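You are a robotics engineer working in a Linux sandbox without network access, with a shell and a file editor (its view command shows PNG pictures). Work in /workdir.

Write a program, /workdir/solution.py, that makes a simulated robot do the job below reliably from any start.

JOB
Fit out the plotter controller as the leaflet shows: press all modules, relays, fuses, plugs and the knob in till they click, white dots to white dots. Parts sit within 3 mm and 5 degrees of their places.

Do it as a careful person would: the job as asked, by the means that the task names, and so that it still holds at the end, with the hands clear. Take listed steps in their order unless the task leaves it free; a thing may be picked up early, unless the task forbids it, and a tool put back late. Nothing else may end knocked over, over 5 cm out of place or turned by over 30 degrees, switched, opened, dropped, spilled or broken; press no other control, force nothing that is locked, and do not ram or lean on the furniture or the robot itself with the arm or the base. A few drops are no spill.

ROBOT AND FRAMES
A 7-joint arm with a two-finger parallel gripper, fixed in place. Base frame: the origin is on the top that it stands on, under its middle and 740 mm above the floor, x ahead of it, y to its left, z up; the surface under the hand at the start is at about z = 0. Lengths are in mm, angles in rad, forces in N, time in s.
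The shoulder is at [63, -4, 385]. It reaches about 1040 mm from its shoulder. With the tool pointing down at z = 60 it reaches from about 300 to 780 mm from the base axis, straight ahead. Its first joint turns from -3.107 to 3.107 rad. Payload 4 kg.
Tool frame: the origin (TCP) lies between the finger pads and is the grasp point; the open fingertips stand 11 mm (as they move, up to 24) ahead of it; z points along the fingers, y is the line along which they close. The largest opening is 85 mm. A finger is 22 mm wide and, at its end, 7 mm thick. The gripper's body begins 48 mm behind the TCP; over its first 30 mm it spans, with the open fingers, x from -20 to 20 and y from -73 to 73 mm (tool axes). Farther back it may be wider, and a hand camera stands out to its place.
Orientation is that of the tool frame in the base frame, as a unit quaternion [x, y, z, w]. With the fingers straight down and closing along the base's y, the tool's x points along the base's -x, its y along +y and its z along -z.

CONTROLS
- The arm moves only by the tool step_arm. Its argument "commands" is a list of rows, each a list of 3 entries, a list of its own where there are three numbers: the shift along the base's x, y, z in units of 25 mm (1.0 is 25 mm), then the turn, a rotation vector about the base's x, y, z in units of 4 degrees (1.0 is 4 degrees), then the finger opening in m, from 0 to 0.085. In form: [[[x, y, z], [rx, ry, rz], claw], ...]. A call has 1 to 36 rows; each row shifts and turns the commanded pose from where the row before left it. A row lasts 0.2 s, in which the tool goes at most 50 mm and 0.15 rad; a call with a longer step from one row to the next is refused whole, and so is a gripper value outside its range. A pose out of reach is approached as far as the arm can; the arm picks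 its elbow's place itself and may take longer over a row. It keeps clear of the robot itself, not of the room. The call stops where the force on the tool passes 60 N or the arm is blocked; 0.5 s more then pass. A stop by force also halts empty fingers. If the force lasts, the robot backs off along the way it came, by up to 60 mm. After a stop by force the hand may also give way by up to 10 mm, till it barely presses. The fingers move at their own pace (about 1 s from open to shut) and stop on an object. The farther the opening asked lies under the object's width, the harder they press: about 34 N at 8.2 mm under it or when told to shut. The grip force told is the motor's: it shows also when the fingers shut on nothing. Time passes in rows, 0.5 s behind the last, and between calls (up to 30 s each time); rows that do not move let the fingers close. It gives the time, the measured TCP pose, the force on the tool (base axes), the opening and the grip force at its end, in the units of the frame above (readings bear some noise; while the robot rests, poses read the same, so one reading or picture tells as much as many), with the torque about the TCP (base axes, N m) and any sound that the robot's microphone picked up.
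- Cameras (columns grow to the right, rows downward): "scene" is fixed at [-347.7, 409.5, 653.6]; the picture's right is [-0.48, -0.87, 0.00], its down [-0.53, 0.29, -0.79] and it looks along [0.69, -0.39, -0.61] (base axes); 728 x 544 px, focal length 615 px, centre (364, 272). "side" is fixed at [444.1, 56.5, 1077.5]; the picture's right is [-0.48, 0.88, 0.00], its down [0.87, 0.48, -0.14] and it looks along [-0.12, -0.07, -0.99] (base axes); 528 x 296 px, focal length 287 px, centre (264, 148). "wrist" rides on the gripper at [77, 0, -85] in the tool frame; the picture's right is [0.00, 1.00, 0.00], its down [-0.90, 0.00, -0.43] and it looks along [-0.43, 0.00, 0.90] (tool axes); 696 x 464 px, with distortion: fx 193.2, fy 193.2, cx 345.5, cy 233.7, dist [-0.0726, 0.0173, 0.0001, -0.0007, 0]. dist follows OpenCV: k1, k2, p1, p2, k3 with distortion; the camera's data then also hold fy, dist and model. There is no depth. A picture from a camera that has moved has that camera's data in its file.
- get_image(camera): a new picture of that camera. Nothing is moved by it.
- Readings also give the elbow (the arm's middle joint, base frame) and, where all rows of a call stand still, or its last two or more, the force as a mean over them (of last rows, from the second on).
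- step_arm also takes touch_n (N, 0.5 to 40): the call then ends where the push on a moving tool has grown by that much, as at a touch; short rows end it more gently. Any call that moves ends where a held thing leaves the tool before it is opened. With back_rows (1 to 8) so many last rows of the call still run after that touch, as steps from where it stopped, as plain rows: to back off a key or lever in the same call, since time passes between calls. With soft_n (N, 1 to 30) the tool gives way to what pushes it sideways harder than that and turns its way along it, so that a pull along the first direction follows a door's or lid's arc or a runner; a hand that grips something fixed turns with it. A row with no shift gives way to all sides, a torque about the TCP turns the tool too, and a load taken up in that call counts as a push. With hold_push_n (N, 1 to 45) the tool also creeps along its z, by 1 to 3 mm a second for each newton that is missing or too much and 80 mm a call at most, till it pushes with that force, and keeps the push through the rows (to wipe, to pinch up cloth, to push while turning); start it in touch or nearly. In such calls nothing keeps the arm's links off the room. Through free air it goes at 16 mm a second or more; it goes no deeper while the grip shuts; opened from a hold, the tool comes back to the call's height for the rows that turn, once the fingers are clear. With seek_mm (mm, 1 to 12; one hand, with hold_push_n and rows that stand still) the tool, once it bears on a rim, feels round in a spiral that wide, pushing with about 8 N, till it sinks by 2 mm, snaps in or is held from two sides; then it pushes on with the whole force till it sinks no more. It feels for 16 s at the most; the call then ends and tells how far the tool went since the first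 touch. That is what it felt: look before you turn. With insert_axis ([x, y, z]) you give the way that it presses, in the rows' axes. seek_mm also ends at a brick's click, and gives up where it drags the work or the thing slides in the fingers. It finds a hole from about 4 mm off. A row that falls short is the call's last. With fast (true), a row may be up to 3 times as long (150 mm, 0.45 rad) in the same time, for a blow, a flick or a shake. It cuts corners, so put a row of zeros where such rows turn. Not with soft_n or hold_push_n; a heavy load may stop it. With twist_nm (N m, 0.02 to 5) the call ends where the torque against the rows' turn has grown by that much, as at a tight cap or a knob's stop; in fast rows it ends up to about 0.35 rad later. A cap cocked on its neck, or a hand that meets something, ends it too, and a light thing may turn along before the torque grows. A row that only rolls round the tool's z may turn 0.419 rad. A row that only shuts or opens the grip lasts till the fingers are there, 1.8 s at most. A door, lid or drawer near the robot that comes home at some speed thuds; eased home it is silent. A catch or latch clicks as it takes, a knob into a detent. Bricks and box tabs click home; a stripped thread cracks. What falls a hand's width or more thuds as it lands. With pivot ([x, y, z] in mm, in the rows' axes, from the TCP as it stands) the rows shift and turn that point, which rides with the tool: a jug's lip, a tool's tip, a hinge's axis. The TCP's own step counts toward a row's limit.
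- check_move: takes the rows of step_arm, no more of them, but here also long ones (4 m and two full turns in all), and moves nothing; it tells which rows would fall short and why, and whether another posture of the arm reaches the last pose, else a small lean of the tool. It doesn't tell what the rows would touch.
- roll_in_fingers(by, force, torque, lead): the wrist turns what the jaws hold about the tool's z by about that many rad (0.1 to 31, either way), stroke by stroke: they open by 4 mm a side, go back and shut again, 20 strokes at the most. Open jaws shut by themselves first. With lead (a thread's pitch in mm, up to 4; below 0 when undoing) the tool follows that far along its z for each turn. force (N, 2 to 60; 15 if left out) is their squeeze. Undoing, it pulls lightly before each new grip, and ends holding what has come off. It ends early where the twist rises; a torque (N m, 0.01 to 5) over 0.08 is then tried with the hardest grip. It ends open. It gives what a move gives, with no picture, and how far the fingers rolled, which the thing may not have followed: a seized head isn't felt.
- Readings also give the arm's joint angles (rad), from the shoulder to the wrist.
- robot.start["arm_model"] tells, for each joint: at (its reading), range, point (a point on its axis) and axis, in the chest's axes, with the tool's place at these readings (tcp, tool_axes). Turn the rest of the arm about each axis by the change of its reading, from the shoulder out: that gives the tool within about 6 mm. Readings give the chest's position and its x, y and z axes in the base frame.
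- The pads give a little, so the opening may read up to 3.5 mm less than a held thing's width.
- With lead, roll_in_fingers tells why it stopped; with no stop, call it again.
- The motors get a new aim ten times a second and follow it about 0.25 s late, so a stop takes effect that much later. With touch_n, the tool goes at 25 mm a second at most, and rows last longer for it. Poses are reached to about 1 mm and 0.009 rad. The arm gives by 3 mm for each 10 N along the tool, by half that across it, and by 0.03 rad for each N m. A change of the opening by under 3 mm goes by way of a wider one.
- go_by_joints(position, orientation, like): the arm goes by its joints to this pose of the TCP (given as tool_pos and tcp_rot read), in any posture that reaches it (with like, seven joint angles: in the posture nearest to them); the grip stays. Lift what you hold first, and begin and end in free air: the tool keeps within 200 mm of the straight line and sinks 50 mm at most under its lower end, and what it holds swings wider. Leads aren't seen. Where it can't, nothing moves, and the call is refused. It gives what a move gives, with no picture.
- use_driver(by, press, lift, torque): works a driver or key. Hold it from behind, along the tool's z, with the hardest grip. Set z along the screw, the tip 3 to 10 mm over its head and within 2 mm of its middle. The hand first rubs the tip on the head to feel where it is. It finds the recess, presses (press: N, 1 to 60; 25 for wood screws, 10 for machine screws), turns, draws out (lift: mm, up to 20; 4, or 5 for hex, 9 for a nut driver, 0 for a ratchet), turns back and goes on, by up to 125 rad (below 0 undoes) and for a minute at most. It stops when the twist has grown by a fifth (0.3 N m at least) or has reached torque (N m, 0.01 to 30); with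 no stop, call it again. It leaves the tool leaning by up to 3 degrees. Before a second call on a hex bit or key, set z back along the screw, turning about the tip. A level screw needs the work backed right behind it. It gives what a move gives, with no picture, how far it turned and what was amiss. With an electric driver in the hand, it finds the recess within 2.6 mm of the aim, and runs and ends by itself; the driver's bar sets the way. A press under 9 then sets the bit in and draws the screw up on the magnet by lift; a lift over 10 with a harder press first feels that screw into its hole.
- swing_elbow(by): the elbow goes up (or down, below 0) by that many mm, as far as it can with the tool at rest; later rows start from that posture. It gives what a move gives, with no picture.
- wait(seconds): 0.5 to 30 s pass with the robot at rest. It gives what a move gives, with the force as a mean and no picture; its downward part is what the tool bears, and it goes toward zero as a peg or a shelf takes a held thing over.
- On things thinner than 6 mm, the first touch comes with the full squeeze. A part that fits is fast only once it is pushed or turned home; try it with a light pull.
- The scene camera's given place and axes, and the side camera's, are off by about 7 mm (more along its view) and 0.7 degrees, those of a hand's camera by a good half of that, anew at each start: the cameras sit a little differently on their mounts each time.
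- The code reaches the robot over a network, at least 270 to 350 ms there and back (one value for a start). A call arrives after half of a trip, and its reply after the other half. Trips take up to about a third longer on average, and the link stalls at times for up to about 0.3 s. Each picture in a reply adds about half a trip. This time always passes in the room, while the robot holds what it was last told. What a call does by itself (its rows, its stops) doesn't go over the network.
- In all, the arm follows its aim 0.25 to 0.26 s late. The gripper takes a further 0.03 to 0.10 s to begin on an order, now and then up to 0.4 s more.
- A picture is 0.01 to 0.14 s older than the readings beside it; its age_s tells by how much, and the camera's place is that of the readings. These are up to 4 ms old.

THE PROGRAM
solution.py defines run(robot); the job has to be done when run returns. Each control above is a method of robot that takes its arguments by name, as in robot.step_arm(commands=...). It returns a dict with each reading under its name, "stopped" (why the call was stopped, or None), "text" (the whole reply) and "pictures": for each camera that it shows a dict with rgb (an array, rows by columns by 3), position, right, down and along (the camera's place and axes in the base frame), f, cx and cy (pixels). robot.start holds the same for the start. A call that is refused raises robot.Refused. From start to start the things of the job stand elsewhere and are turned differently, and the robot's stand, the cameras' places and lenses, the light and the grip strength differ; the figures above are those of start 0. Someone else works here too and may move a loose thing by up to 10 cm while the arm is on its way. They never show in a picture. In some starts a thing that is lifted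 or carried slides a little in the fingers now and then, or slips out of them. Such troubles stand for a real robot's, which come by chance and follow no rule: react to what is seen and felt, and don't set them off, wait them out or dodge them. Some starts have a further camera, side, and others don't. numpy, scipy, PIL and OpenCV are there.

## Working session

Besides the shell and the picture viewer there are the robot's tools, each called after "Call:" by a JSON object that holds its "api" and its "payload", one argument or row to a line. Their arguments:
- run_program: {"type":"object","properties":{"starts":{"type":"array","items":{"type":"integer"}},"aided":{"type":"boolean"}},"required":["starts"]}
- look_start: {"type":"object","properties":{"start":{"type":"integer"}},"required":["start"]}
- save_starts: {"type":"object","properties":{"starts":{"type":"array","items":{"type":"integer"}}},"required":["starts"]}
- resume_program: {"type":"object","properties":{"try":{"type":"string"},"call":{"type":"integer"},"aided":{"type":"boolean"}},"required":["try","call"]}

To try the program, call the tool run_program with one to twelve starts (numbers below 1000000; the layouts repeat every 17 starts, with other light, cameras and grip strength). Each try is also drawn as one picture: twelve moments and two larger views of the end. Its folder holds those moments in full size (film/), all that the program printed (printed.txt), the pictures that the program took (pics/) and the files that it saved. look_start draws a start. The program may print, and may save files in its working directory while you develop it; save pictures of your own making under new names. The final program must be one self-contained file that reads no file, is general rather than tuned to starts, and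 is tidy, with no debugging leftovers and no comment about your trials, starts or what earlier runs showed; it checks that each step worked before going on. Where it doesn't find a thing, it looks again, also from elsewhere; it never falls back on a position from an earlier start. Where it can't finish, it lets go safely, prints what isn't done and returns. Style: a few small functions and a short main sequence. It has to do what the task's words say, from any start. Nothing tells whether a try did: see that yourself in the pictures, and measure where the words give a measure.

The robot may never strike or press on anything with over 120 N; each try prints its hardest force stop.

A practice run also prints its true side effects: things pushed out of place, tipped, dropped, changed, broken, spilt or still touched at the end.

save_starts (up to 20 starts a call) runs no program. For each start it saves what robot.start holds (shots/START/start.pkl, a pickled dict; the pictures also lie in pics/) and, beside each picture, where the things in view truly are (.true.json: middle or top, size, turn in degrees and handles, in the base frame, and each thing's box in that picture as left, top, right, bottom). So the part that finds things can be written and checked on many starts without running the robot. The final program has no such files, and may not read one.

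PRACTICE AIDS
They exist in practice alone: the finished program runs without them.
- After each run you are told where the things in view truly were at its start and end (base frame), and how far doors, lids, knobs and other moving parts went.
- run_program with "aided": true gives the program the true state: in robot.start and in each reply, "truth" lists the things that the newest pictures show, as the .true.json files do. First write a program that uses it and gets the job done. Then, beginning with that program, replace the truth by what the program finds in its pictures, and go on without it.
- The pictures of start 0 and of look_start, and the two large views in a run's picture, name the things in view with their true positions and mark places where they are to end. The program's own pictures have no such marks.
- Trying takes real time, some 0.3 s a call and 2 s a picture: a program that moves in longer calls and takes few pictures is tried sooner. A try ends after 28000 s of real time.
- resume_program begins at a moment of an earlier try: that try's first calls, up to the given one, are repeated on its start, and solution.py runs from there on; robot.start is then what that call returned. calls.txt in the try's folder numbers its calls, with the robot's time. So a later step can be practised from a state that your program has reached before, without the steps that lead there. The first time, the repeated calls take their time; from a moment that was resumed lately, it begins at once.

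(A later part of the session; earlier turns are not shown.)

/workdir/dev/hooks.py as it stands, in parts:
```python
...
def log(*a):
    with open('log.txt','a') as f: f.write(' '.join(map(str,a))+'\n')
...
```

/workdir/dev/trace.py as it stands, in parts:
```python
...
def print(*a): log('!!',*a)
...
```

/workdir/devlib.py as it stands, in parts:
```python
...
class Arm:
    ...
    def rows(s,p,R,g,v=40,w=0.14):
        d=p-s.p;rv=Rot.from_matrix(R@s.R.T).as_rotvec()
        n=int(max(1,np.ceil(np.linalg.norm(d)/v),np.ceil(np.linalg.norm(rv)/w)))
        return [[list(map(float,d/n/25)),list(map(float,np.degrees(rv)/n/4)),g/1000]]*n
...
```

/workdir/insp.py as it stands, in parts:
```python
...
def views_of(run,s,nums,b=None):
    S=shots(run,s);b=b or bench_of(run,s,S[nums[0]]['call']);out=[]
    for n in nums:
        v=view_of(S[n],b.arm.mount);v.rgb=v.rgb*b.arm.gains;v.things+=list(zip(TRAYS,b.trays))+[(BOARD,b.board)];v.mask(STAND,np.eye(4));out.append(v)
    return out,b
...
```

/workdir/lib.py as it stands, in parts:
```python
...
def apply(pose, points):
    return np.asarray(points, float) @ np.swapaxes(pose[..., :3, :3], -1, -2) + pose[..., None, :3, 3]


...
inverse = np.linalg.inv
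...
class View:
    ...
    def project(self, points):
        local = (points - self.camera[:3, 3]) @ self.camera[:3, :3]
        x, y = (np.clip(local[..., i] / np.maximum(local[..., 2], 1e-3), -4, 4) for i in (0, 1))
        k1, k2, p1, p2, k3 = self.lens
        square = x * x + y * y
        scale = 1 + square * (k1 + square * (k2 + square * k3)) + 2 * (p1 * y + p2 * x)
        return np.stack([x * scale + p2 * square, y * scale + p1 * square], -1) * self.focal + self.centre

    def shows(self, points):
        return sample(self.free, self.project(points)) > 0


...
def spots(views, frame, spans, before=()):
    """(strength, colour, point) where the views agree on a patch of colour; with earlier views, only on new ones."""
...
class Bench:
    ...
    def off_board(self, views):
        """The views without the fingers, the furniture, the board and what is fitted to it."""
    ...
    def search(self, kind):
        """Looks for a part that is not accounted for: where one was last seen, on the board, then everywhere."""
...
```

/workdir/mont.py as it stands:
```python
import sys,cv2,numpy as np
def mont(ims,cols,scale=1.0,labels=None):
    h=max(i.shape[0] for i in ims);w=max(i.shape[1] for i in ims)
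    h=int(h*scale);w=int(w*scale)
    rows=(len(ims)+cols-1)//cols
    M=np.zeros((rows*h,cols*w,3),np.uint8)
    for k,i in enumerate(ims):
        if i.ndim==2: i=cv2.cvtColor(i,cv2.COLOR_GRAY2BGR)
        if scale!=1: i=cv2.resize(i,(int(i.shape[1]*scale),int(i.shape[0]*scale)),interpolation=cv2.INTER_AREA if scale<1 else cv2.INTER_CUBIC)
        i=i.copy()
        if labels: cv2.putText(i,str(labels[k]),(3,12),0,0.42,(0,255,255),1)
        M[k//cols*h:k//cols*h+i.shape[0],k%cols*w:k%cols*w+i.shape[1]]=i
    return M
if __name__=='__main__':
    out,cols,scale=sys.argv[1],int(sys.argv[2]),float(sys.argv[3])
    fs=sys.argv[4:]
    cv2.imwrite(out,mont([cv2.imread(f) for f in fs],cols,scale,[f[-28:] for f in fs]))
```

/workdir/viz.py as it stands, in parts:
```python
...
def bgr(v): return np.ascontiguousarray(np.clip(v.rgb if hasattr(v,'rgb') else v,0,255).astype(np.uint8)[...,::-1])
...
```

```bash
cd /workdir && grep -v '^    #' runs/024_start2014/log.txt | awk '/^==/{f=1} f' | cut -c1-170 | head -150
```

```text
== motor plug [666.7 468.5  11. ] yaw -64.0 up [-0. -0.  1.] m 0.86 lead 20.7
  grasp True 4 ('20.0', array([ 0.  ,  0.13, -0.99]), array([-0.  , -1.53, 11.22])) 0.7
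>> pick motor plug
  confirm [0.15 0.05]
  held [ 1.39  0.   24.59]
>> press motor plug
  marks 12 [-0.47  0.22 -0.03]
++ fitted motor plug
== motor plug [738.6 283.8  11. ] yaw 110.5 up [-0.  0.  1.] m 0.86 lead 16.8
  grasp True 3 ('20.0', array([-0.  , -0.13, -0.99]), array([-0.  , -0.64, 10.09])) 0.1
>> pick motor plug
  confirm [-0.    0.12]
  held [-0.71 -0.   23.31]
>> press motor plug
  marks 22 [ 0.13 -0.29 -0.01]
++ fitted motor plug
== motor plug [456.2 232.9  20. ] yaw -35.6 up [-0. -0.  1.] m 0.83 lead 9.9
  grasp True 2 ('12.0', array([-0.,  0., -1.]), array([-0.  ,  0.  , 10.75])) 0.1
>> pick motor plug
  confirm [ 0.17 -0.06]
  held [-0.51  0.01 24.69]
>> press motor plug
!! the motor plug slipped out of the fingers
>> near [318.3 357.8  99.5]
  trays [0. 0. 0.] [0. 0. 0.] 0.0
>> inspect green [458. 224.   4.]
  rec 3 motor plug [453.4 237.3  20. ] yaw -33.9 up [-0. -0.  1.] m 0.84 lead 10.7 3.4 
== motor plug [641.3 315.6  20. ] yaw 171.2 up [ 0. -0.  1.] m 0.87 lead 12.6
  grasp True 2 ('12.0', array([ 0.,  0., -1.]), array([ 0.  ,  0.  , 10.75])) 0.0
>> pick motor plug
  confirm [0.12 0.08]
  held [ 0.36 -0.01 24.69]
>> press motor plug
  marks 13 [-0.02 -0.61 -0.09]
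++ fitted motor plug
== motor plug [453.4 237.3  20. ] yaw -33.9 up [-0. -0.  1.] m 0.84 lead 10.7
  grasp True 1 ('12.0', array([ 0.,  0., -1.]), array([ 0.  ,  0.  , 10.75])) 0.0
>> pick motor plug
  confirm [0.01 0.03]
  held [-0.43 -0.01 24.39]
>> press motor plug
  marks 15 [-0.07 -0.24 -0.  ]
!! the motor plug did not click
>> put
>> near [510.2 141.3  81.9]
  trays [0. 0. 0.] [0. 0. 0.] 1.7
>> boardsearch
  marks 19 [-1.15 -1.28  0.8 ]
  marks 68 [-1.39 -1.42  0.72]
>> inspect green [366. 300.  20.]
  rec 3 motor plug [366.7 302.8  35. ] yaw 31.1 up [-0.  1.  0.] m 0.31 lead 1.4 3.6 
  rec 3 motor plug [364.2 301.2  41. ] yaw 155.3 up [-0.  1.  0.] m 0.15 lead 0.7 3.7 
  rec 4 motor plug [365.8 303.   35. ] yaw 32.4 up [0. 1. 0.] m 0.28 lead 1.0 4.9 
>> inspect green [348. 374.  12.]
  rec 3 motor plug [339.8 385.4  33.9] yaw 0.5 up [-0. -0.  1.] m 0.79 lead 7.1 3.6 
  rec 3 motor plug [339.9 380.4  39. ] yaw -179.8 up [-0.    1.   -0.04] m 0.48 lead 0.8 3.7 
>> inspect green [294. 378.  12.]
  rec 3 motor plug [297.7 385.3  33.9] yaw -0.3 up [-0. -0.  1.] m 0.77 lead 8.3 3.8 
  rec 3 motor plug [297.9 380.3  39.5] yaw -178.6 up [ 0.02  1.   -0.09] m 0.38 lead 1.4 3.8 
>> inspect green [322. 314.  44.]
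  rec 3 motor plug [327.5 318.8  30. ] yaw -69.6 up [1. 0. 0.] m 0.10 lead 0.2 3.6 
  rec 3 motor plug [333. 324.  54.] yaw 63.7 up [-1.  0.  0.] m -0.02 lead 0.2 3.6 
>> inspect green [214. 372.  12.]
  rec 3 motor plug [214.  384.8  34. ] yaw -1.3 up [-0.   -0.03  1.  ] m 0.79 lead 11.7 4.0 
  rec 3 motor plug [213.4 380.6  38.7] yaw 173.5 up [ 0.    1.   -0.02] m 0.57 lead 1.4 3.8 
>> inspect green [266. 340.  44.]
  rec 3 motor plug [280.  349.6  31. ] yaw -177.0 up [ 0.  0. -1.] m 0.24 lead 0.3 4.0 
  rec 3 motor plug [268.4 354.9  46. ] yaw -0.5 up [ 0.  0. -1.] m 0.09 lead 0.8 3.9 
>> survey
  trays [0.23 0.51 0.03] [ 0.1  -0.38 -0.24] 7.5
!! no motor plug was found
>> near [780.2 430.7 210.9]
  trays [0. 0. 0.] [0. 0. 0.] 0.0
>> boardsearch
  marks 23 [0.53 0.07 0.03]
>> inspect green [366. 300.  20.]
  rec 3 motor plug [366.5 302.4  35. ] yaw 34.4 up [0. 1. 0.] m 0.34 lead 2.2 3.5 
  rec 3 motor plug [365.9 305.2  41. ] yaw -117.6 up [ 0. -1.  0.] m 0.05 lead 0.3 3.5 
  rec 4 motor plug [365.7 302.2  35. ] yaw 48.8 up [-0.  1.  0.] m 0.19 lead 1.7 4.8 
>> inspect green [350. 374.  12.]
  rec 3 motor plug [340.  385.4  33.9] yaw -0.3 up [ 0.   -0.01  1.  ] m 0.79 lead 7.8 3.5 
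  rec 3 motor plug [339.8 380.5  39.1] yaw 179.8 up [-0.01  1.   -0.05] m 0.44 lead 1.1 3.7 
>> inspect green [294. 378.  12.]
  rec 3 motor plug [298.1 385.3  33.8] yaw -0.2 up [-0. -0.  1.] m 0.78 lead 8.2 3.3 
  rec 3 motor plug [298.2 380.3  39.5] yaw -177.0 up [ 0.03  0.99 -0.11] m 0.38 lead 1.5 3.2 
>> inspect green [322. 314.  44.]
  rec 3 motor plug [327.8 318.8  30. ] yaw 98.9 up [-1.  0.  0.] m 0.09 lead 0.4 3.6 
  rec 3 motor plug [335.7 308.   46. ] yaw 122.5 up [-0.  0. -1.] m -0.02 lead 0.3 3.6 
>> inspect green [214. 372.  12.]
  rec 3 motor plug [213.9 384.6  33.8] yaw -0.8 up [-0.01 -0.05  1.  ] m 0.80 lead 9.0 3.3 
  rec 3 motor plug [212.2 381.7  39.3] yaw 164.1 up [ 0.04  1.   -0.07] m 0.31 lead 3.4 3.5 
>> inspect green [266. 338.  44.]
  rec 3 motor plug [278.2 343.2  31. ] yaw 116.0 up [ 0.  0. -1.] m 0.20 lead 0.3 3.1 
  rec 3 motor plug [279.8 344.2  46. ] yaw -125.7 up [-0.  0. -1.] m 0.14 lead 0.8 3.5 
>> survey
  trays [-0.22 -0.22  0.09] [-0.17 -0.04  0.1 ] 7.4
!! no motor plug was found
>> near [719.7 433.1 210.3]
  trays [0. 0. 0.] [0. 0. 0.] 0.0
>> boardsearch
  marks 24 [ 0.16 -0.18  0.01]
>> inspect green [364. 304.  28.]
  rec 3 motor plug [362.7 301.   30. ] yaw 138.3 up [ 1. -0.  0.] m 0.25 lead 1.5 3.4 
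  rec 3 motor plug [364.7 306.8  41. ] yaw 73.5 up [0. 1. 0.] m 0.25 lead 1.3 3.6 
>> inspect green [348. 374.  12.]
  rec 3 motor plug [340.2 385.2  33.9] yaw -0.2 up [ 0.01 -0.    1.  ] m 0.80 lead 6.0 3.8 
  rec 3 motor plug [333.7 385.9  45. ] yaw -162.1 up [1. 0. 0.] m 0.17 lead 0.5 3.5 
>> inspect green [296. 378.  12.]
  rec 3 motor plug [298.  385.1  33.9] yaw -0.4 up [-0.  0.  1.] m 0.79 lead 9.6 3.6 
  rec 3 motor plug [297.7 380.3  40. ] yaw 176.1 up [ 0.02  0.99 -0.12] m 0.34 lead 2.3 3.7 
>> inspect green [322. 314.  44.]
  rec 3 motor plug [329.6 318.6  30. ] yaw 97.5 up [-1. -0.  0.] m 0.04 lead 0.6 4.0 
  rec 3 motor plug [332.7 306.2  45. ] yaw -66.1 up [1. 0. 0.] m -0.07 lead 0.0 3.8 
>> inspect green [214. 372.  12.]
  rec 3 motor plug [214.1 384.8  33.9] yaw -1.0 up [-0.   -0.03  1.  ] m 0.81 lead 10.2 3.8 
  rec 3 motor plug [213.6 380.4  38.8] yaw 174.5 up [-0.01  1.   -0.03] m 0.56 lead 1.8 3.8 
>> inspect green [266. 338.  44.]
  rec 3 motor plug [278.5 342.9  31. ] yaw 117.2 up [-0.  0. -1.] m 0.22 lead 0.4 4.3 
  rec 3 motor plug [280.2 344.1  46. ] yaw 54.7 up [-0.  0. -1.] m 0.18 lead 0.2 4.2 
>> survey
  trays [ 0.06 -0.07 -0.05] [0.22 0.35 0.01] 9.5
>> inspect green [404. 291.  20.]
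  rec 3 motor plug [392.5 279.7  11. ] yaw -90.2 up [ 0.  0. -1.] m 0.33 lead 1.3 4.7 
  rec 3 motor plug [394.1 304.5  31. ] yaw 95.4 up [-0.  0. -1.] m 0.32 lead 2.0 4.8 
  rec 3 motor plug [389.6 301.8  41. ] yaw -88.7 up [0. 1. 0.] m 0.17 lead 0.6 4.4 
  rec 4 motor plug [379.8 287.3  10. ] yaw -0.2 up [-1.  0.  0.] m 0.20 lead 0.1 5.3 
!! no motor plug was found
>> near [370.9 208.9  67.4]
  trays [0. 0. 0.] [0. 0. 0.] 0.0
>> boardsearch
  marks 22 [ 0.21 -0.01 -0.01]
>> inspect green [366. 300.  20.]
  rec 3 motor plug [367.7 301.9  30. ] yaw 50.1 up [1. 0. 0.] m 0.59 lead 3.5 4.3 
  rec 3 motor plug [369.7 304.4  41. ] yaw -93.1 up [-0.  1.  0.] m 0.11 lead 0.4 4.7 
== motor plug [367.7 301.9  30. ] yaw 50.1 up [1. 0. 0.] m 0.59 lead 3.5
  grasp True 1 None 0.2
  grasp False 24 ('12.0', array([-0.92,  0.  , -0.38]), array([ 3.76,  0.  , 18.67])) 0.8
>> pick motor plug
  confirm [0.16 0.27]
  held [-5.56 -0.01 30.34]
>> put
== motor plug [660.1  23.3  11. ] yaw 120.0 up [0. 0. 1.] m 1.00 lead 9.0
  grasp True 1 ('12.0', array([-0.,  0., -1.]), array([-0.  ,  0.  , 10.75])) 0.1
>> pick motor plug
  confirm [ 0.05 -0.06]
  held [ 0.24  0.01 24.39]
>> press motor plug
!! the motor plug slipped out of the fingers
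>> near [581.5 194.9  86.2]
  trays [0. 0. 0.] [0. 0. 0.] 2.0
```

```bash
cd /workdir && n=$(grep -n 'did not click' runs/024_start2014/log.txt | head -1 | cut -d: -f1); sed -n "$((n-28)),$((n+22))p" runs/024_start2014/log.txt | cut -c1-260
```

```text
== motor plug [453.4 237.3  20. ] yaw -33.9 up [-0. -0.  1.] m 0.84 lead 10.7
  grasp True 1 ('12.0', array([ 0.,  0., -1.]), array([ 0.  ,  0.  , 10.75])) 0.0
>> pick motor plug
    #261 step t723/1071 d [0. 0. 0.] g19.5  -> [215.3, 386.2, 102.6] F [0.13, 0.12, -0.28] w 19.5 0.1
    #262 go_b t726/1073 dq 0.01 q [ 0.53  0.82 -0.01  1.82  0.    0.5   2.02]  -> [454.0, 237.2, 88.6] F [0.0, 0.3, 0.4] w 19.5 0.0
    #263 step t728/1073 d [ -0.     0.   -20.25] g19.5 {'touch_n': 6} -> [453.6, 237.2, 68.5] F [0.1, 0.0, -0.2] w 19.5 0.1
    #264 shot 82 pick motor plug
  confirm [0.01 0.03]
    #265 step t730/1075 d [ -0.19   0.13 -24.56] g19.5 {'touch_n': 6} -> [452.3, 237.8, 44.9] F [0.13, 0.1, -0.4] w 19.5 0.0
    #266 step t732/1076 d [ 0.67 -0.28 -0.57] g19.5  -> [453.7, 237.1, 44.8] F [0.3, -0.4, -1.1] w 19.5 0.0
    #267 step t733/1076 d [-0.17  0.14 -0.51] g19.5  -> [453.8, 236.6, 43.7] F [-0.2, 0.4, 0.3] w 19.5 0.0
    #268 step t734/1077 d [-0.23  0.44  0.15] g19.5  -> [452.9, 237.8, 43.7] F [-0.4, -0.1, -0.8] w 19.5 0.0
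    #269 step t735/1077 d [ 0.31 -0.28  0.15] g19.5  -> [453.5, 236.8, 43.4] F [-0.2, 0.5, 0.6] w 19.5 0.1
    #270 step t737/1078 d [-0.05  0.32  0.33] g19.5  -> [453.5, 236.7, 43.4] F [0.2, -0.2, -0.9] w 19.5 0.0
    #271 step t738/1079 d [-0.05  0.38  0.33] g19.5  -> [453.0, 237.6, 44.5] F [0.5, -0.7, -0.3] w 19.5 0.1
    #272 step t740/1080 d [0. 0. 0.] g0.0  -> [453.0, 237.6, 44.4] F [-0.22, 0.06, -0.13] w 12.3 38.5
    #273 step t741/1081 d [0. 0. 6.] g0.0  -> [453.6, 238.1, 50.6] F [-0.16, -0.02, 0.16] w 12.3 39.2
    #274 step t743/1082 d [ 0.  0. 39.] g0.0  -> [453.8, 238.3, 89.5] F [0.4, 0.1, -0.9] w 12.3 39.4
  held [-0.43 -0.01 24.39]
>> press motor plug
    #275 go_b t746/1084 dq 0.03 q [ 1.11  0.75  0.02  1.91 -0.03  0.48  2.06]  -> [257.2, 386.6, 103.1] F [-0.9, 0.2, -0.7] w 12.3 38.3
    #276 shot 83 press motor plug
  marks 15 [-0.07 -0.24 -0.  ]
    #277 step t749/1088 d [ -0.34  -0.11 -34.72] g0.0 {'touch_n': 8} -> [256.7, 387.7, 68.6] F [0.08, -0.37, -0.21] w 12.3 39.3
    #278 step t750/1089 d [ 0.1  -0.72 -0.13] g0.0  -> [257.0, 386.8, 68.7] F [-0.1, -0.1, -0.7] w 12.3 38.7
    #279 step t754/1092 d [  0.    0.  -19.1] g0.0 {'touch_n': 20} -> [258.0, 387.1, 65.1] F [0.5, -0.8, 1.5] w 12.3 39.2 stopped in row 14: the force on the tool changed by as much as was asked; the commanded pose now lies on the row's line, as far along as t
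    #280 step t755/1094 d [0. 0. 4.] g0.0  -> [258.0, 386.1, 68.5] F [-0.1, -1.1, 0.1] w 12.3 38.9
    #281 step t773/1110 d [0. 0. 0.] g0.0 {'hold_push_n': 22, 'seek_mm': 4, 'insert_axis': [0, 0, -1]} -> [255.6, 386.7, 60.2] F [-0.96, -0.08, 7.47] w 12.3 38.7 the tool went since the first touch: [-1.5, -0.4, -4.2]
!! the motor plug did not click
    #282 step t775/1112 d [ 0.  0. 45.] g0.0  -> [251.5, 382.5, 98.4] F [0.0, 0.2, -0.6] w 12.3 38.5
>> put
    #283 go_b t778/1115 dq 0.10 q [ 0.26  0.85 -0.06  1.77  0.07  0.53  2.31]  -> [510.2, 141.3, 81.9] F [0.0, 0.6, -0.1] w 0.0 29.4 stopped: the held thing left the tool; the commanded pose is now the measured one
    #284 step t780/1115 d [ 0.  0. 45.] g0.0  -> [509.8, 141.9, 127.6] F [-0.5, -0.7, -0.1] w 0.0 28.9
    #285 step t782/1116 d [0. 0. 0.] g85.0  -> [509.7, 141.9, 127.3] F [0.11, -0.14, -0.01] w 85.2 0.1
>> near [510.2 141.3  81.9]
    #286 go_b t784/1117 dq 0.03 q [ 0.18  0.86 -0.03  1.44  0.03  0.84  2.22]  -> [600.8, 113.2, 141.9] F [-0.1, -1.0, 0.5] w 85.2 0.0
    #287 shot 84 near [510.2 141.3  81.9]
    #288 go_b t786/1120 dq 0.03 q [ 0.33  0.78 -0.03  1.61  0.04  0.74  2.07]  -> [540.6, 173.2, 142.9] F [0.1, 1.1, -0.4] w 85.2 0.1
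    #289 shot 85 near [510.2 141.3  81.9]
    #290 go_b t789/1122 dq 0.04 q [ 0.13  0.69 -0.04  1.85  0.04  0.61  2.24]  -> [500.1, 73.2, 143.0] F [0.0, -0.4, -0.9] w 85.2 0.0
    #291 shot 86 near [510.2 141.3  81.9]
  trays [0. 0. 0.] [0. 0. 0.] 1.7
>> boardsearch
    #292 go_b t794/1128 dq 0.06 q [ 0.92  0.78 -0.02  2.    0.06  0.36  1.8 ]  -> [301.3, 327.9, 79.6] F [0.6, 0.2, 0.3] w 85.2 0.2
    #293 shot 87 boardsearch
  marks 19 [-1.15 -1.28  0.8 ]
    #294 go_b t797/1130 dq 0.01 q [ 1.14  0.73  0.01  1.99 -0.01  0.41  2.02]  -> [233.3, 371.2, 99.9] F [-0.6, 0.1, 0.1] w 85.2 0.1
    #295 shot 88 boardsearch
    #296 go_b t800/1132 dq 0.03 q [ 0.67  0.8  -0.02  1.81  0.03  0.53  1.39]  -> [415.9, 293.1, 99.4] F [0.2, -0.1, -0.4] w 85.2 0.1
    #297 shot 89 boardsearch
    #298 go_b t804/1134 dq 0.09 q [ 0.65  0.7  -0.05  2.12  0.09  0.32  2.01]  -> [344.8, 236.2, 99.8] F [-0.4, 0.3, -0.4] w 85.2 0.1
```

```bash
cd /workdir && cat insp.py; echo ------; cat mkinsp.py; echo ------; cat ev3.py; echo -----; cat ev4.py; echo ----; cat devlib.py
```

```text
from viz import *
import functools as ft
@ft.lru_cache(4)
def shots(run,s):
    d=f'/workdir/runs/{run:03d}_start{s}'
    n=[int(f[-7:-4]) for f in sorted(glob.glob(d+'/shot*.pkl')) if 'wrist' in pickle.load(open(f,'rb'))['pictures']]
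    return dict(zip(n,load_run(run,s)))
def views_of(run,s,nums,b=None):
    S=shots(run,s);b=b or bench_of(run,s,S[nums[0]]['call']);out=[]
    for n in nums:
        v=view_of(S[n],b.arm.mount);v.rgb=v.rgb*b.arm.gains;v.things+=list(zip(TRAYS,b.trays))+[(BOARD,b.board)];v.mask(STAND,np.eye(4));out.append(v)
    return out,b
def show(model,pose,views,scale=2.5):
    ims=[]
    for v in views:
        pa=Patch(v,apply(pose,[model.middle])[0],model.radius+6,0.5);seen,drawn,_=pa.draw(model,pose,.7)
        ims.append(np.concatenate([bgr(pa.rgb*1.3),bgr(drawn*1.3),bgr(128+3*(seen-drawn))],0))
    return ims
------
"""index of inspections in the logs"""
import re,glob,pickle,numpy as np
out=[]
for d in sorted(glob.glob('runs/02[1-9]_*')+glob.glob('runs/03*')):
    run,s=map(int,re.findall(r'\d+',d));cur=None
    try: L=open(d+'/log.txt').read().splitlines()
    except FileNotFoundError: continue
    for l in L:
        if l.startswith('>> inspect'):
            m=re.match(r'>> inspect (\w+) \[(.*)\]',l);cur=dict(run=run,s=s,colour=m[1],spot=np.array(m[2].split(),float),shots=[],recs=[]);out.append(cur)
        elif l.startswith(('>>','==')): cur=None
        elif cur is not None and ' shot ' in l: cur['shots'].append(int(l.split()[2]))
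        elif cur is not None and l.startswith('  rec'):
            m=re.match(r'  rec (\d) ([a-z ]+) \[(.*?)\] yaw (\S+) up \[(.*?)\] m (\S+) lead (\S+)',l)
            cur['recs'].append(dict(n=int(m[1]),kind=m[2],mid=np.array(m[3].split(),float),yaw=float(m[4]),up=np.array(m[5].split(),float),m=float(m[6]),lead=float(m[7])))
    # a find is true if something was later held from there
    held=[];last=None
    for l in L:
        if l.startswith('== '):
            m=re.match(r'== ([a-z ]+) \[(.*?)\] yaw (\S+) up \[(.*?)\]',l);last=(m[1],np.array(m[2].split(),float),float(m[3]),np.array(m[4].split(),float))
        elif l.startswith('  held'): held.append(last)
    for c in out:
        if (c['run'],c['s'])==(run,s) and c['recs']:
            c['true']=next((h for h in held for r in c['recs'] if r['kind']==h[0] and np.linalg.norm(r['mid']-h[1])<6),None)
out=[c for c in out if c['recs']]
pickle.dump(out,open('tmp/insp.pkl','wb'))
print(len(out),sum(c['true'] is not None for c in out))
import collections
by=collections.defaultdict(list)
for c in out:
    if c['true']: by[c['true'][0]].append(max(r['m'] for r in c['recs'] if r['n']<=3 and r['kind']==c['true'][0]))
for k,v in by.items(): print(k,len(v),np.sort(v)[:8],np.median(v))
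for c in out:
    if not c['true']:
        r=max(c['recs'],key=lambda r:r['m'])
        if r['m']>.3: print('   other',c['run'],c['s'],c['shots'],r['kind'],r['mid'],r['m'],r['lead'])
------
from insp import *
I=pickle.load(open('tmp/insp.pkl','rb'))
def best3(c): return max((r for r in c['recs'] if r['n']<=3),key=lambda r:r['m'])
rng=np.random.default_rng(0)
sel=[c for c in I if (c['true'] and (best3(c)['m']<.6 or best3(c)['lead']<3.5 or rng.random()<.05)) or (not c['true'] and (c['colour']=='black' and (max(r['m'] for r in c['recs'])>.3) or best3(c)['m']<.6 and c['colour']!='black'))]
if len(sys.argv)>2: sel=[c for c in I if eval(sys.argv[2])]
for c in sel[int(sys.argv[1])::2]:
    V,b=views_of(c['run'],c['s'],c['shots'][:3]);o=best3(c);spot=c['spot']
    closer=spots(b.off_board(V),shift(spot*(1,1,0)),((-60,61),(-60,61),(4,21)))
    spot=min((p for _,h,p in closer if h==c['colour'] and np.linalg.norm(p-spot)<28),key=lambda p:np.linalg.norm(p-spot),default=spot)
    floor=PCB if BOARD_BASE.hull(b.board).distances(spot*(1,1,0)+10*Z)[0]<-8 else 0
    ks=[k for k in LEAFLET_ORDER if k.colour==c['colour'] and (not c['true'] or k.name==c['true'][0])]
    p=max((recognise(k,V,spot,floor) for k in ks),key=lambda p:p.match)
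    e=f"d {np.linalg.norm(p.middle-c['true'][1]):.1f} y {(heading(p.pose[:3,0])-c['true'][2]+180)%360-180:.0f} u {np.linalg.norm(p.pose[2,:3]-c['true'][3]):.1f}" if c['true'] else '-- '+o['kind']+str(p.middle.round())
    print(c['run'],c['s'],c['shots'][0],p.kind.name,f"{o['m']:.2f}>{p.match:.2f} L {o['lead']:.0f}>{p.lead:.0f}",e,flush=True)
-----
"""confirm on all pick views"""
from insp import *
import re
res=[]
for d in sorted(glob.glob('runs/02[1-9]_*'))[int(sys.argv[1])::2]:
    run,s=map(int,re.findall(r'\d+',d));L=open(d+'/log.txt').read().splitlines()
    for i,l in enumerate(L):
        if l.startswith('== '): mid=np.array(re.match(r'== [a-z ]+ \[(.*?)\]',l)[1].split(),float)
        if re.search(r'shot \d+ (pick|drag)',l):
            n=int(l.split()[2]);(v,),b=views_of(run,s,[n]);p=min(b.loose,key=lambda p:np.linalg.norm(p.middle-mid));model=p.kind.model
            if not b.obstacles().above(50).leave_sight(p.middle,v.camera[None,:3,3])[0]: continue
            P=[Patch(v,p.middle,model.radius+8,.5)];f,_=refine(model,p.pose,P,FLAT[:2],(1.5,1,1,.7,.7,.5))
            be,af=(match_of(model,e,P) for e in (p.pose,f));c=np.linalg.norm((f-p.pose)[:3,3]*np.clip(4*(af-be),.3,1));o=outline_match(model,f,P)
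            bad='no longer' in L[i+1];res.append((af+o,c))
            if bad or af+o<.85 or c>1: print(run,s,n,p.kind.name,'FAILED' if bad else '',f'{be:.2f} {af:.2f} {o:.2f} sum {af+o:.2f} c {c:.1f}')
print(len(res),np.percentile(res,(5,50,95),0))
----
import numpy as np, pickle, os
from scipy.spatial.transform import Rotation as Rot
DOWN=np.diag([-1.,1,-1])
def Rz(a): return Rot.from_rotvec([0,0,a]).as_matrix()
def Ry(a): return Rot.from_rotvec([0,a,0]).as_matrix()
def Rx(a): return Rot.from_rotvec([a,0,0]).as_matrix()
rad=np.radians
class Arm:
    def __init__(s,robot):
        s.r=robot;s.last=robot.start
        s.p=np.array(s.last['tool_pos'],float);s.R=Rot.from_quat(s.last['tcp_rot']).as_matrix();s.g=min(85,s.last['grip_width']);s.n=0
    def rows(s,p,R,g,v=40,w=0.14):
        d=p-s.p;rv=Rot.from_matrix(R@s.R.T).as_rotvec()
        n=int(max(1,np.ceil(np.linalg.norm(d)/v),np.ceil(np.linalg.norm(rv)/w)))
        return [[list(map(float,d/n/25)),list(map(float,np.degrees(rv)/n/4)),g/1000]]*n
    def go(s,p=None,R=None,g=None,v=40,w=0.14,show=False,**kw):
        p=s.p if p is None else np.array(p,float);R=s.R if R is None else R;g=s.g if g is None else g
        rows=s.rows(p,R,g,v,w)
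        for i in range(0,len(rows),36):
            s.last=s.r.step_arm(commands=rows[i:i+36],**kw)
            if s.last['stopped']: break
        s.g=g
        s.p=np.array(s.last['tool_pos'],float);s.R=Rot.from_quat(s.last['tcp_rot']).as_matrix()
        if show: print(s.last['text'],list(s.last),list(s.last.get('pictures',{})))
        else: print('go',p.round(1),'err',(s.p-p).round(2),np.degrees(Rot.from_matrix(s.R@R.T).as_rotvec()).round(2),'F',s.last['ft_force'],'T',s.last['torque'],'g',s.last['grip_width'],s.last['finger_force'],s.last['stopped'],s.last.get('sound',''),'t',s.last['time'],s.last['joint angles'])
        return s.last
    def shot(s,tag='',cam='wrist'):
        r=s.r.get_image(camera=cam)
        pickle.dump(r,open(f'shot{s.n:03d}{tag}.pkl','wb'));s.n+=1
        return r
SH=np.array([60,0,384.8]);L1,L2,L3=420.8,314.4,309.5
LIM=np.array([3.05,2.2,3.05,2.53,3.05,2.04,3.05])
def wrap(a): return (a+np.pi)%(2*np.pi)-np.pi
def ik(p,R,sw=0,flip=False):
    w=p-L3*R[:,2]-SH;d=np.linalg.norm(w)
    c=(d*d-L1*L1-L2*L2)/(2*L1*L2)
    if abs(c)>0.985: return None
    q4=np.arccos(c);az=np.arctan2(w[1],w[0]);q2=np.arccos(w[2]/d)-np.arctan2(L2*np.sin(q4),L1+L2*c)
    U=Rot.from_rotvec(w/d*sw).as_matrix()@Rz(az)@Ry(q2)
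    def zyz(M,near):
        a,b,c=np.arctan2(M[1,2],M[0,2]),np.arccos(np.clip(M[2,2],-1,1)),np.arctan2(M[2,1],-M[2,0])
        if abs(wrap(a-near))>np.pi/2: a,b,c=wrap(a+np.pi),-b,wrap(c+np.pi)
        return a,b,c
    a,b,c=zyz(U,az);e,f,g=zyz((U@Ry(q4)).T@R@Rz(np.pi),np.pi if flip else 0)
    return np.array([a,b,-c,q4,-e,f,-g])
def best_ik(p,R):
    for sw in (0,.2,-.2,.4,-.4,.6,-.6,.9,-.9):
        for flip in (0,1):
            q=ik(np.array(p,float),R,sw,flip)
            if q is not None and (abs(q)<LIM-0.08).all(): return q
def jump(s,p,R):
    p=np.array(p,float);q=best_ik(p,R)
    if q is None: print('no ik',p);return False
    try: s.last=s.r.go_by_joints(position=list(map(float,p)),orientation=list(map(float,Rot.from_matrix(R).as_quat())),like=list(map(float,q)))
    except s.r.Refused as e: print('refused',p,q,e);return False
    s.p=np.array(s.last['tool_pos'],float);s.R=Rot.from_quat(s.last['tcp_rot']).as_matrix()
    print('jump',p.round(1),'err',(s.p-p).round(2),np.degrees(Rot.from_matrix(s.R@R.T).as_rotvec()).round(2),s.last['stopped'],'t',s.last['time'],q.round(2),(s.last['joint angles']-q).round(2))
    return True
Arm.jump=jump
def shot(s,tag='',cam='wrist'):
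    r=s.r.get_image(camera=cam);r['state']={k:v for k,v in s.last.items() if k not in('pictures','truth')}
    pickle.dump(r,open(f'shot{s.n:03d}{tag}.pkl','wb'));s.n+=1
    return r
Arm.shot=shot
CAM=np.array([77,0,-85.])
```

```bash
cd /workdir && grep -v '^    #' runs/024_start2019/log.txt | cut -c1-150 | awk '/^==/{f=1} f' | head -130
```

```text
== motor plug [511.2 141.5  11. ] yaw 14.8 up [0. 0. 1.] m 0.86 lead 16.5
  grasp True 4 ('12.0', array([-0.,  0., -1.]), array([-0.  ,  0.  , 10.75])) 0.7
>> pick motor plug
  confirm [0.23 0.09]
  held [-0.04  0.01 24.19]
>> press motor plug
  marks 11 [-0.1  -0.22 -0.02]
++ fitted motor plug
== motor plug [217.5 316.2  11. ] yaw -27.4 up [-0.  0.  1.] m 0.84 lead 18.0
  grasp True 3 ('12.0', array([-0.,  0., -1.]), array([-0.  ,  0.  , 12.85])) 0.0
>> pick motor plug
  confirm [ 0.1  -0.06]
  held [-0.61  0.01 25.49]
>> press motor plug
!! the motor plug slipped out of the fingers
>> near [310.4 385.2 118.3]
  trays [0. 0. 0.] [0. 0. 0.] 1.6
>> boardsearch
  marks 20 [ 0.04 -0.35 -0.  ]
>> inspect green [298. 383.  28.]
  rec 3 motor plug [295.4 384.5  30.9] yaw -52.3 up [ 0.51  0.86 -0.09] m 0.78 lead 5.3 3.9 
  rec 3 motor plug [292.3 383.1  46. ] yaw -169.7 up [-0.  0. -1.] m 0.12 lead 0.1 4.3 
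== motor plug [218.8 192.   20. ] yaw 73.0 up [ 0. -0.  1.] m 0.79 lead 17.1
  grasp True 3 ('12.0', array([-0.13,  0.  , -0.99]), array([-0.46,  0.  , 11.48])) 0.1
>> pick motor plug
  confirm [0.02 0.05]
  held [ 0.06  0.01 24.38]
>> press motor plug
  marks 18 [ 0.02 -0.26  0.04]
++ fitted motor plug
== motor plug [359.9  43.6  11. ] yaw 116.8 up [-0. -0.  1.] m 0.85 lead 14.0
  grasp True 2 ('12.0', array([ 0.,  0., -1.]), array([ 0.  ,  0.  , 10.75])) 0.1
>> pick motor plug
  confirm [0.06 0.  ]
  held [-0.19 -0.01 23.39]
>> press motor plug
  marks 12 [-0.32  0.25  0.05]
++ fitted motor plug
== motor plug [295.4 384.5  30.9] yaw -52.3 up [ 0.51  0.86 -0.09] m 0.78 lead 5.3
  grasp True 1 None 0.1
  grasp False 24 ('20.0', array([-0.  , -0.92, -0.38]), array([ 0.  ,  1.06, 19.72])) 0.6
>> pick motor plug
!! the motor plug is no longer where it was
>> near [273.4 380.4  73.6]
  trays [0. 0. 0.] [0. 0. 0.] 1.8
>> boardsearch
  marks 19 [ 0.02 -0.01  0.04]
>> inspect green [298. 383.  28.]
  rec 3 motor plug [295.4 384.4  30.8] yaw -52.4 up [ 0.5   0.86 -0.06] m 0.78 lead 5.1 4.0 
  rec 3 motor plug [292.7 383.   46. ] yaw -168.5 up [ 0.  0. -1.] m 0.12 lead 0.5 3.8 
== motor plug [295.4 384.4  30.8] yaw -52.4 up [ 0.5   0.86 -0.06] m 0.78 lead 5.1
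  grasp True 1 None 0.1
  grasp False 24 ('20.0', array([-0.  , -0.87, -0.5 ]), array([ 0.  ,  2.42, 16.35])) 0.5
>> pick motor plug
  confirm [0.42 0.03]
  held [-3.86 -0.   28.75]
>> put
!! the motor plug slipped out of the fingers
>> near [309.9 422.2 111.8]
  trays [0. 0. 0.] [0. 0. 0.] 0.0
>> boardsearch
  marks 22 [-0.03  0.01 -0.06]
>> inspect green [370. 394.  28.]
  rec 3 motor plug [369.  392.5  31.4] yaw 95.6 up [-0.26  0.95  0.15] m 0.62 lead 5.2 3.6 
  rec 3 motor plug [364.2 393.5  41. ] yaw 173.9 up [0. 1. 0.] m 0.10 lead 0.6 3.9 
== motor plug [369.  392.5  31.4] yaw 95.6 up [-0.26  0.95  0.15] m 0.62 lead 5.2
  grasp True 1 None 0.1
  grasp False 24 ('20.0', array([-0.  , -0.87, -0.5 ]), array([ 0.  ,  0.61, 15.3 ])) 0.2
>> pick motor plug
  confirm [0.84 0.38]
  held [-3.4  -0.   27.47]
>> put
== motor plug [ 51.9 477.1  11. ] yaw -120.0 up [0. 0. 1.] m 1.00 lead 9.0
  grasp True 1 ('12.0', array([ 0.,  0., -1.]), array([ 0.  ,  0.  , 10.75])) 0.0
>> pick motor plug
  confirm [ 0.34 -0.16]
  held [ 0.06 -0.01 24.19]
>> press motor plug
  marks 15 [-0.26  0.23 -0.02]
++ fitted motor plug
>> near [ 51.87 477.11  11.01]
  trays [0. 0. 0.] [0. 0. 0.] 0.0
>> boardsearch
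  marks 18 [-0.12  0.02 -0.01]
>> survey
  trays [ 0.39 -0.83  0.18] [-0.25  0.76 -0.32] 7.6
>> inspect orange [210. 697.  12.]
  rec 3 power plug [203.4 703.2  11. ] yaw 137.1 up [-0.  0. -1.] m 0.40 lead 0.0 3.1 
  rec 4 power plug [203.3 700.2  11. ] yaw -113.3 up [-0.  0. -1.] m 0.29 lead 0.0 4.2 
>> inspect orange [344. 279.   4.]
  rec 3 power plug [340.7 278.6   7.5] yaw 15.8 up [ 1. -0.  0.] m 0.50 lead 0.0 3.0 
  rec 4 power plug [333.  276.1   7.5] yaw -158.0 up [ 1. -0.  0.] m 0.44 lead 0.4 3.9 
  rec 5 power plug [338.5 273.7   6. ] yaw -160.2 up [0. 1. 0.] m 0.25 lead 1.4 5.0 
!! no power plug was found
>> near [255.5 243.2  72.8]
  trays [0. 0. 0.] [0. 0. 0.] 1.6
>> inspect orange [342. 271.  12.]
  rec 3 power plug [340.6 278.6  11. ] yaw -160.5 up [-0.  0. -1.] m 0.49 lead 0.1 3.4 
  rec 4 power plug [336.9 277.3   7.5] yaw 17.6 up [-1. -0.  0.] m 0.49 lead 0.1 4.4 
  rec 5 power plug [336.4 280.8   6. ] yaw 20.5 up [0. 1. 0.] m 0.49 lead 0.1 5.2 
>> boardsearch
  marks 19 [ 0.07 -0.08  0.03]
>> survey
  trays [-0.67 -0.21 -0.09] [ 1.13 -0.22  0.23] 7.5
>> inspect orange [547. 219.   4.]
  rec 3 power plug [539.5 220.5  11. ] yaw 150.2 up [-0.  0.  1.] m 0.78 lead 13.4 3.2 
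== power plug [539.5 220.5  11. ] yaw 150.2 up [-0.  0.  1.] m 0.78 lead 13.4
  grasp True 1 None 1.5
  grasp False 24 ('15.0', array([-0.  , -0.26, -0.97]), array([0.  , 0.3 , 8.35])) 0.2
>> pick power plug
  confirm [-0.01 -0.08]
  held [-0.7   0.   21.55]
>> put
== power plug [201.3 460.9  11. ] yaw -120.0 up [0. 0. 1.] m 1.00 lead 9.0
  grasp True 1 ('12.0', array([ 0.,  0., -1.]), array([ 0.  ,  0.  , 10.75])) 0.0
>> pick power plug
  confirm [0.04 0.17]
  held [ 0.07 -0.01 23.49]
>> press power plug
  marks 19 [ 0.24  0.2  -0.08]
++ fitted power plug
== driver [169.6 780.2  10.9] yaw -82.7 up [ 0. -0.  1.] m 0.66 lead 18.3
  grasp True 4 ('13.0', array([-0.26,  0.  , -0.97]), array([-0.54,  2.5 , 14.02])) 1.9
>> pick driver
  confirm [-0.04 -0.08]
  held [-0.72 -2.5  26.7 ]
>> press driver
  marks 5 [-0.07  0.39  0.12]
++ fitted driver
== driver [546.4 757.7  10.9] yaw 132.5 up [ 0. -0.  1.] m 0.65 lead 12.9
```

```bash
cd /workdir && for d in runs/02[1-4]_*; do s=${d##*start}; if [ $((s%17)) -eq 13 ]; then echo $d; grep -n 'survey\|inspect orange\|rec . power\|^!!' $d/log.txt | cut -c1-120 | head -20; fi; done; cat viz.py | head -60
```

```text
runs/021_start1016
26:>> survey
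28:    #24 shot 11 survey
30:    #26 shot 12 survey
32:    #28 shot 13 survey
34:    #30 shot 14 survey
36:    #32 shot 15 survey
38:    #34 shot 16 survey
41:    #37 shot 17 survey
43:    #39 shot 18 survey
85:>> inspect orange [541. 227.   4.]
88:    #75 shot 31 inspect orange [541. 227.   4.]
92:    #79 shot 32 inspect orange [541. 227.   4.]
95:    #82 shot 33 inspect orange [541. 227.   4.]
96:  rec 3 power plug [539.3 220.3  11. ] yaw 149.1 up [-0. -0.  1.] m 0.79 lead 11.2 3.2 
706:>> survey
708:    #526 shot 120 survey
710:    #528 shot 121 survey
712:    #530 shot 122 survey
714:    #532 shot 123 survey
716:    #534 shot 124 survey
runs/022_start1033
26:>> survey
28:    #24 shot 11 survey
30:    #26 shot 12 survey
32:    #28 shot 13 survey
34:    #30 shot 14 survey
36:    #32 shot 15 survey
38:    #34 shot 16 survey
40:    #36 shot 17 survey
42:    #38 shot 18 survey
82:>> inspect orange [543. 222.  12.]
86:    #72 shot 31 inspect orange [543. 222.  12.]
91:    #77 shot 32 inspect orange [543. 222.  12.]
94:    #80 shot 33 inspect orange [543. 222.  12.]
95:  rec 3 power plug [539.8 220.8  11. ] yaw 150.3 up [-0. -0.  1.] m 0.82 lead 15.6 3.3 
330:!! the motor plug is no longer where it was
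runs/023_start2002
26:>> survey
28:    #24 shot 11 survey
30:    #26 shot 12 survey
32:    #28 shot 13 survey
34:    #30 shot 14 survey
36:    #32 shot 15 survey
38:    #34 shot 16 survey
40:    #36 shot 17 survey
42:    #38 shot 18 survey
82:>> inspect orange [549. 221.   4.]
84:    #70 shot 31 inspect orange [549. 221.   4.]
87:    #73 shot 32 inspect orange [549. 221.   4.]
90:    #76 shot 33 inspect orange [549. 221.   4.]
91:  rec 3 power plug [540.  220.4  11. ] yaw 150.3 up [-0.  0.  1.] m 0.79 lead 16.3 3.3 
742:!! the processor did not click
807:!! the processor did not click
runs/024_start2019
26:>> survey
28:    #24 shot 11 survey
30:    #26 shot 12 survey
32:    #28 shot 13 survey
34:    #30 shot 14 survey
36:    #32 shot 15 survey
38:    #34 shot 16 survey
41:    #37 shot 17 survey
43:    #39 shot 18 survey
86:>> inspect orange [200. 701.   4.]
90:    #76 shot 31 inspect orange [200. 701.   4.]
94:    #80 shot 32 inspect orange [200. 701.   4.]
98:    #84 shot 33 inspect orange [200. 701.   4.]
99:  rec 3 power plug [205.9 698.9  11. ] yaw -115.7 up [ 0.  0. -1.] m 0.25 lead 0.3 3.3 
100:>> inspect orange [342. 277.   4.]
103:    #87 shot 34 inspect orange [342. 277.   4.]
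106:    #90 shot 35 inspect orange [342. 277.   4.]
109:    #93 shot 36 inspect orange [342. 277.   4.]
110:  rec 3 power plug [340.6 278.4   7.5] yaw -159.8 up [-1.  0.  0.] m 0.55 lead 0.5 3.8 
113:    #96 shot 37 inspect orange [342. 277.   4.]
from lib import *
import geo,pickle,glob,time,sys
from mont import mont
np.set_printoptions(precision=2,suppress=True,linewidth=170)
def bgr(v): return np.ascontiguousarray(np.clip(v.rgb if hasattr(v,'rgb') else v,0,255).astype(np.uint8)[...,::-1])
def wire(im,project,boxes,col=(0,0,255),scale=1):
    C=grid((-1,1),(-1,1),(-1,1))
    for P,h in zip(boxes.poses,boxes.halves):
        c=apply(P,C*h)
        for i in range(8):
            for b in (1,2,4):
                if not i&b:
                    px=project(c[i]+np.linspace(0,1,12)[:,None]*(c[i|b]-c[i]))
                    cv2.polylines(im,[np.int32(np.clip((px+.5)*scale-.5,-5000,5000)*16)],False,col,1,cv2.LINE_AA,4)
    return im
def xyy(P): return np.r_[P[:2,3],heading(P[:3,0])]
def load_run(run,s):
    """list of dicts with picture (rgb), state, tag, truth"""
    d=f'/workdir/runs/{run:03d}_start{s}'
    fs=sorted(glob.glob(d+'/shot*.pkl'));ps=[p for p in sorted(glob.glob(d+'/pics/*_wrist.png'),key=lambda p:int(p.split('/')[-1].split('_')[0])) if not p.split('/')[-1].startswith('000_')]
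    out=[]
    for i,f in enumerate(fs):
        r=pickle.load(open(f,'rb'));p=r['pictures'].get('wrist')
        if p is None: continue
        if 'rgb' not in p: r['png']=ps[len(out)]
        r['pic']=p;out.append(r)
    return out
def view_of(r,mount=CAMERA_MOUNT):
    p=dict(r['pic'])
    if 'rgb' not in p: p['rgb']=cv2.imread(r['png'])[...,::-1]
    return View(p,r['state']['grip_width'] if 'state' in r else 85,mount)
class _R:
    def __init__(s,start): s.start=start
def bench_of(run,s,call):
    import types
    fs=sorted(glob.glob(f'/workdir/runs/{run:03d}_start{s}/state*.pkl'));f=[f for f in fs if int(f[-8:-4])<=call][-1];S=pickle.load(open(f,'rb'))
    arm=Arm(_R(pickle.load(open(f'/workdir/shots/{s%17}/start.pkl','rb'))));b=Bench(arm)
    b.board,b.trays,b.frame=S['board'],S['trays'],S['frame'];b.furniture=list(zip((LEAFLET,LEAFLET_STAND,BIN,WALLS),S['furniture']))
    arm.mount,arm.gains=S['mount'],S['gains'];b.unseen=TABLE.boxes(shift(30*Z))
    b.loose,b.fitted=([Part(LEAFLET_ORDER[k],p) for k,p in S[n]] for n in('loose','fitted'))
    if S['held']: arm.held=Part(LEAFLET_ORDER[S['held'][0]],S['held'][1])
    return b
def topview(b,centre,half=80,px=400,extra=()):
    im=np.full((px,px,3),255,np.uint8);k=px/2/half
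    pr=lambda p:np.c_[(p[:,0]-centre[0])*k+px/2,px/2-(p[:,1]-centre[1])*k]
    wire(im,pr,b.obstacles(margin=0),(90,90,90))
    for p in b.loose: wire(im,pr,p.kind.model.boxes(p.pose),(0,0,255))
    for e in extra: wire(im,pr,e,(255,0,0))
    return im
def world_bench(s):
    B,T,L,N,parts=pickle.load(open(f'/workdir/tmp/world{s}.pkl','rb'))
    b=Bench(Arm(_R(pickle.load(open(f'/workdir/shots/{s}/start.pkl','rb')))));b.board,b.trays=B,T;b.frame=L@shift(apply(inverse(L),[N[:3,3]])[0]*X)
    b.furniture=[(LEAFLET,L@LEAFLET_LEAN),(LEAFLET_STAND,L),(BIN,N),(WALLS,make_pose(L[:3,:3],N[:3,3]))];b.unseen=TABLE.boxes(shift(30*Z))
    b.loose=[Part(LEAFLET_ORDER[k],p) for k,p in parts];return b
```

```bash
cd /workdir && export OMP_NUM_THREADS=1 && grep 'shot.*survey' runs/024_start2019/log.txt | awk '{printf $3" "}'; cat mont.py; cat > tmp/a.py <<'E'
import sys;sys.path.insert(0,'/workdir')
from insp import *
import re
nums=[int(l.split()[2]) for l in open('runs/024_start2019/log.txt') if re.search('shot.*survey',l)]
P=np.array([539.5,220.5,11.]);rows=[]
for k in range(0,len(nums),8):
    V,b=views_of(24,2019,nums[k:k+8]);M=b.off_board(V)
    sp=[(round(s,3),p.round()) for s,h,p in spots(M,b.frame,((0,1070),(-570,170),(4,21))) if h=='orange'];print(sp)
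    print(apply(inverse(b.furniture[1][1]),[P]),[bool(m.shows(P[None])[0]) for m in M])
    r=[]
    for v,m in zip(V,M):
        im=bgr(v).copy();im[m.free==0]=im[m.free==0]*(1,.6,1);u=v.project(P[None])[0]
        r.append(cv2.resize(cv2.getRectSubPix(im,(60,60),tuple(map(float,np.clip(u,0,[695,463])))),(150,150)))
    rows.append(np.concatenate(r+[r[0]*0]*(8-len(r)),1))
cv2.imwrite('tmp/a.png',np.concatenate(rows))
E
python3 tmp/a.py
```

```text
11 12 13 14 15 16 17 18 129 130 131 132 133 134 135 136 160 161 162 163 164 165 166 167 import sys,cv2,numpy as np
def mont(ims,cols,scale=1.0,labels=None):
    h=max(i.shape[0] for i in ims);w=max(i.shape[1] for i in ims)
    h=int(h*scale);w=int(w*scale)
    rows=(len(ims)+cols-1)//cols
    M=np.zeros((rows*h,cols*w,3),np.uint8)
    for k,i in enumerate(ims):
        if i.ndim==2: i=cv2.cvtColor(i,cv2.COLOR_GRAY2BGR)
        if scale!=1: i=cv2.resize(i,(int(i.shape[1]*scale),int(i.shape[0]*scale)),interpolation=cv2.INTER_AREA if scale<1 else cv2.INTER_CUBIC)
        i=i.copy()
        if labels: cv2.putText(i,str(labels[k]),(3,12),0,0.42,(0,255,255),1)
        M[k//cols*h:k//cols*h+i.shape[0],k%cols*w:k%cols*w+i.shape[1]]=i
    return M
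if __name__=='__main__':
    out,cols,scale=sys.argv[1],int(sys.argv[2]),float(sys.argv[3])
    fs=sys.argv[4:]
    cv2.imwrite(out,mont([cv2.imread(f) for f in fs],cols,scale,[f[-28:] for f in fs]))
[(np.float64(0.055), array([200., 701.,   4.])), (np.float64(0.029), array([342., 277.,   4.]))]
[[254.59  78.03  11.  ]] [False, False, False, False, False, False, False, False]
[(np.float64(0.054), array([210., 697.,  12.])), (np.float64(0.039), array([239., 634.,  12.])), (np.float64(0.035), array([344., 279.,   4.]))]
[[254.59  78.03  11.  ]] [False, False, False, False, False, False, False, False]
[(np.float64(0.598), array([547., 219.,   4.])), (np.float64(0.088), array([233., 635.,   4.])), (np.float64(0.026), array([216., 695.,  20.]))]
[[254.59  78.03  11.  ]] [False, False, False, False, True, False, False, False]
```

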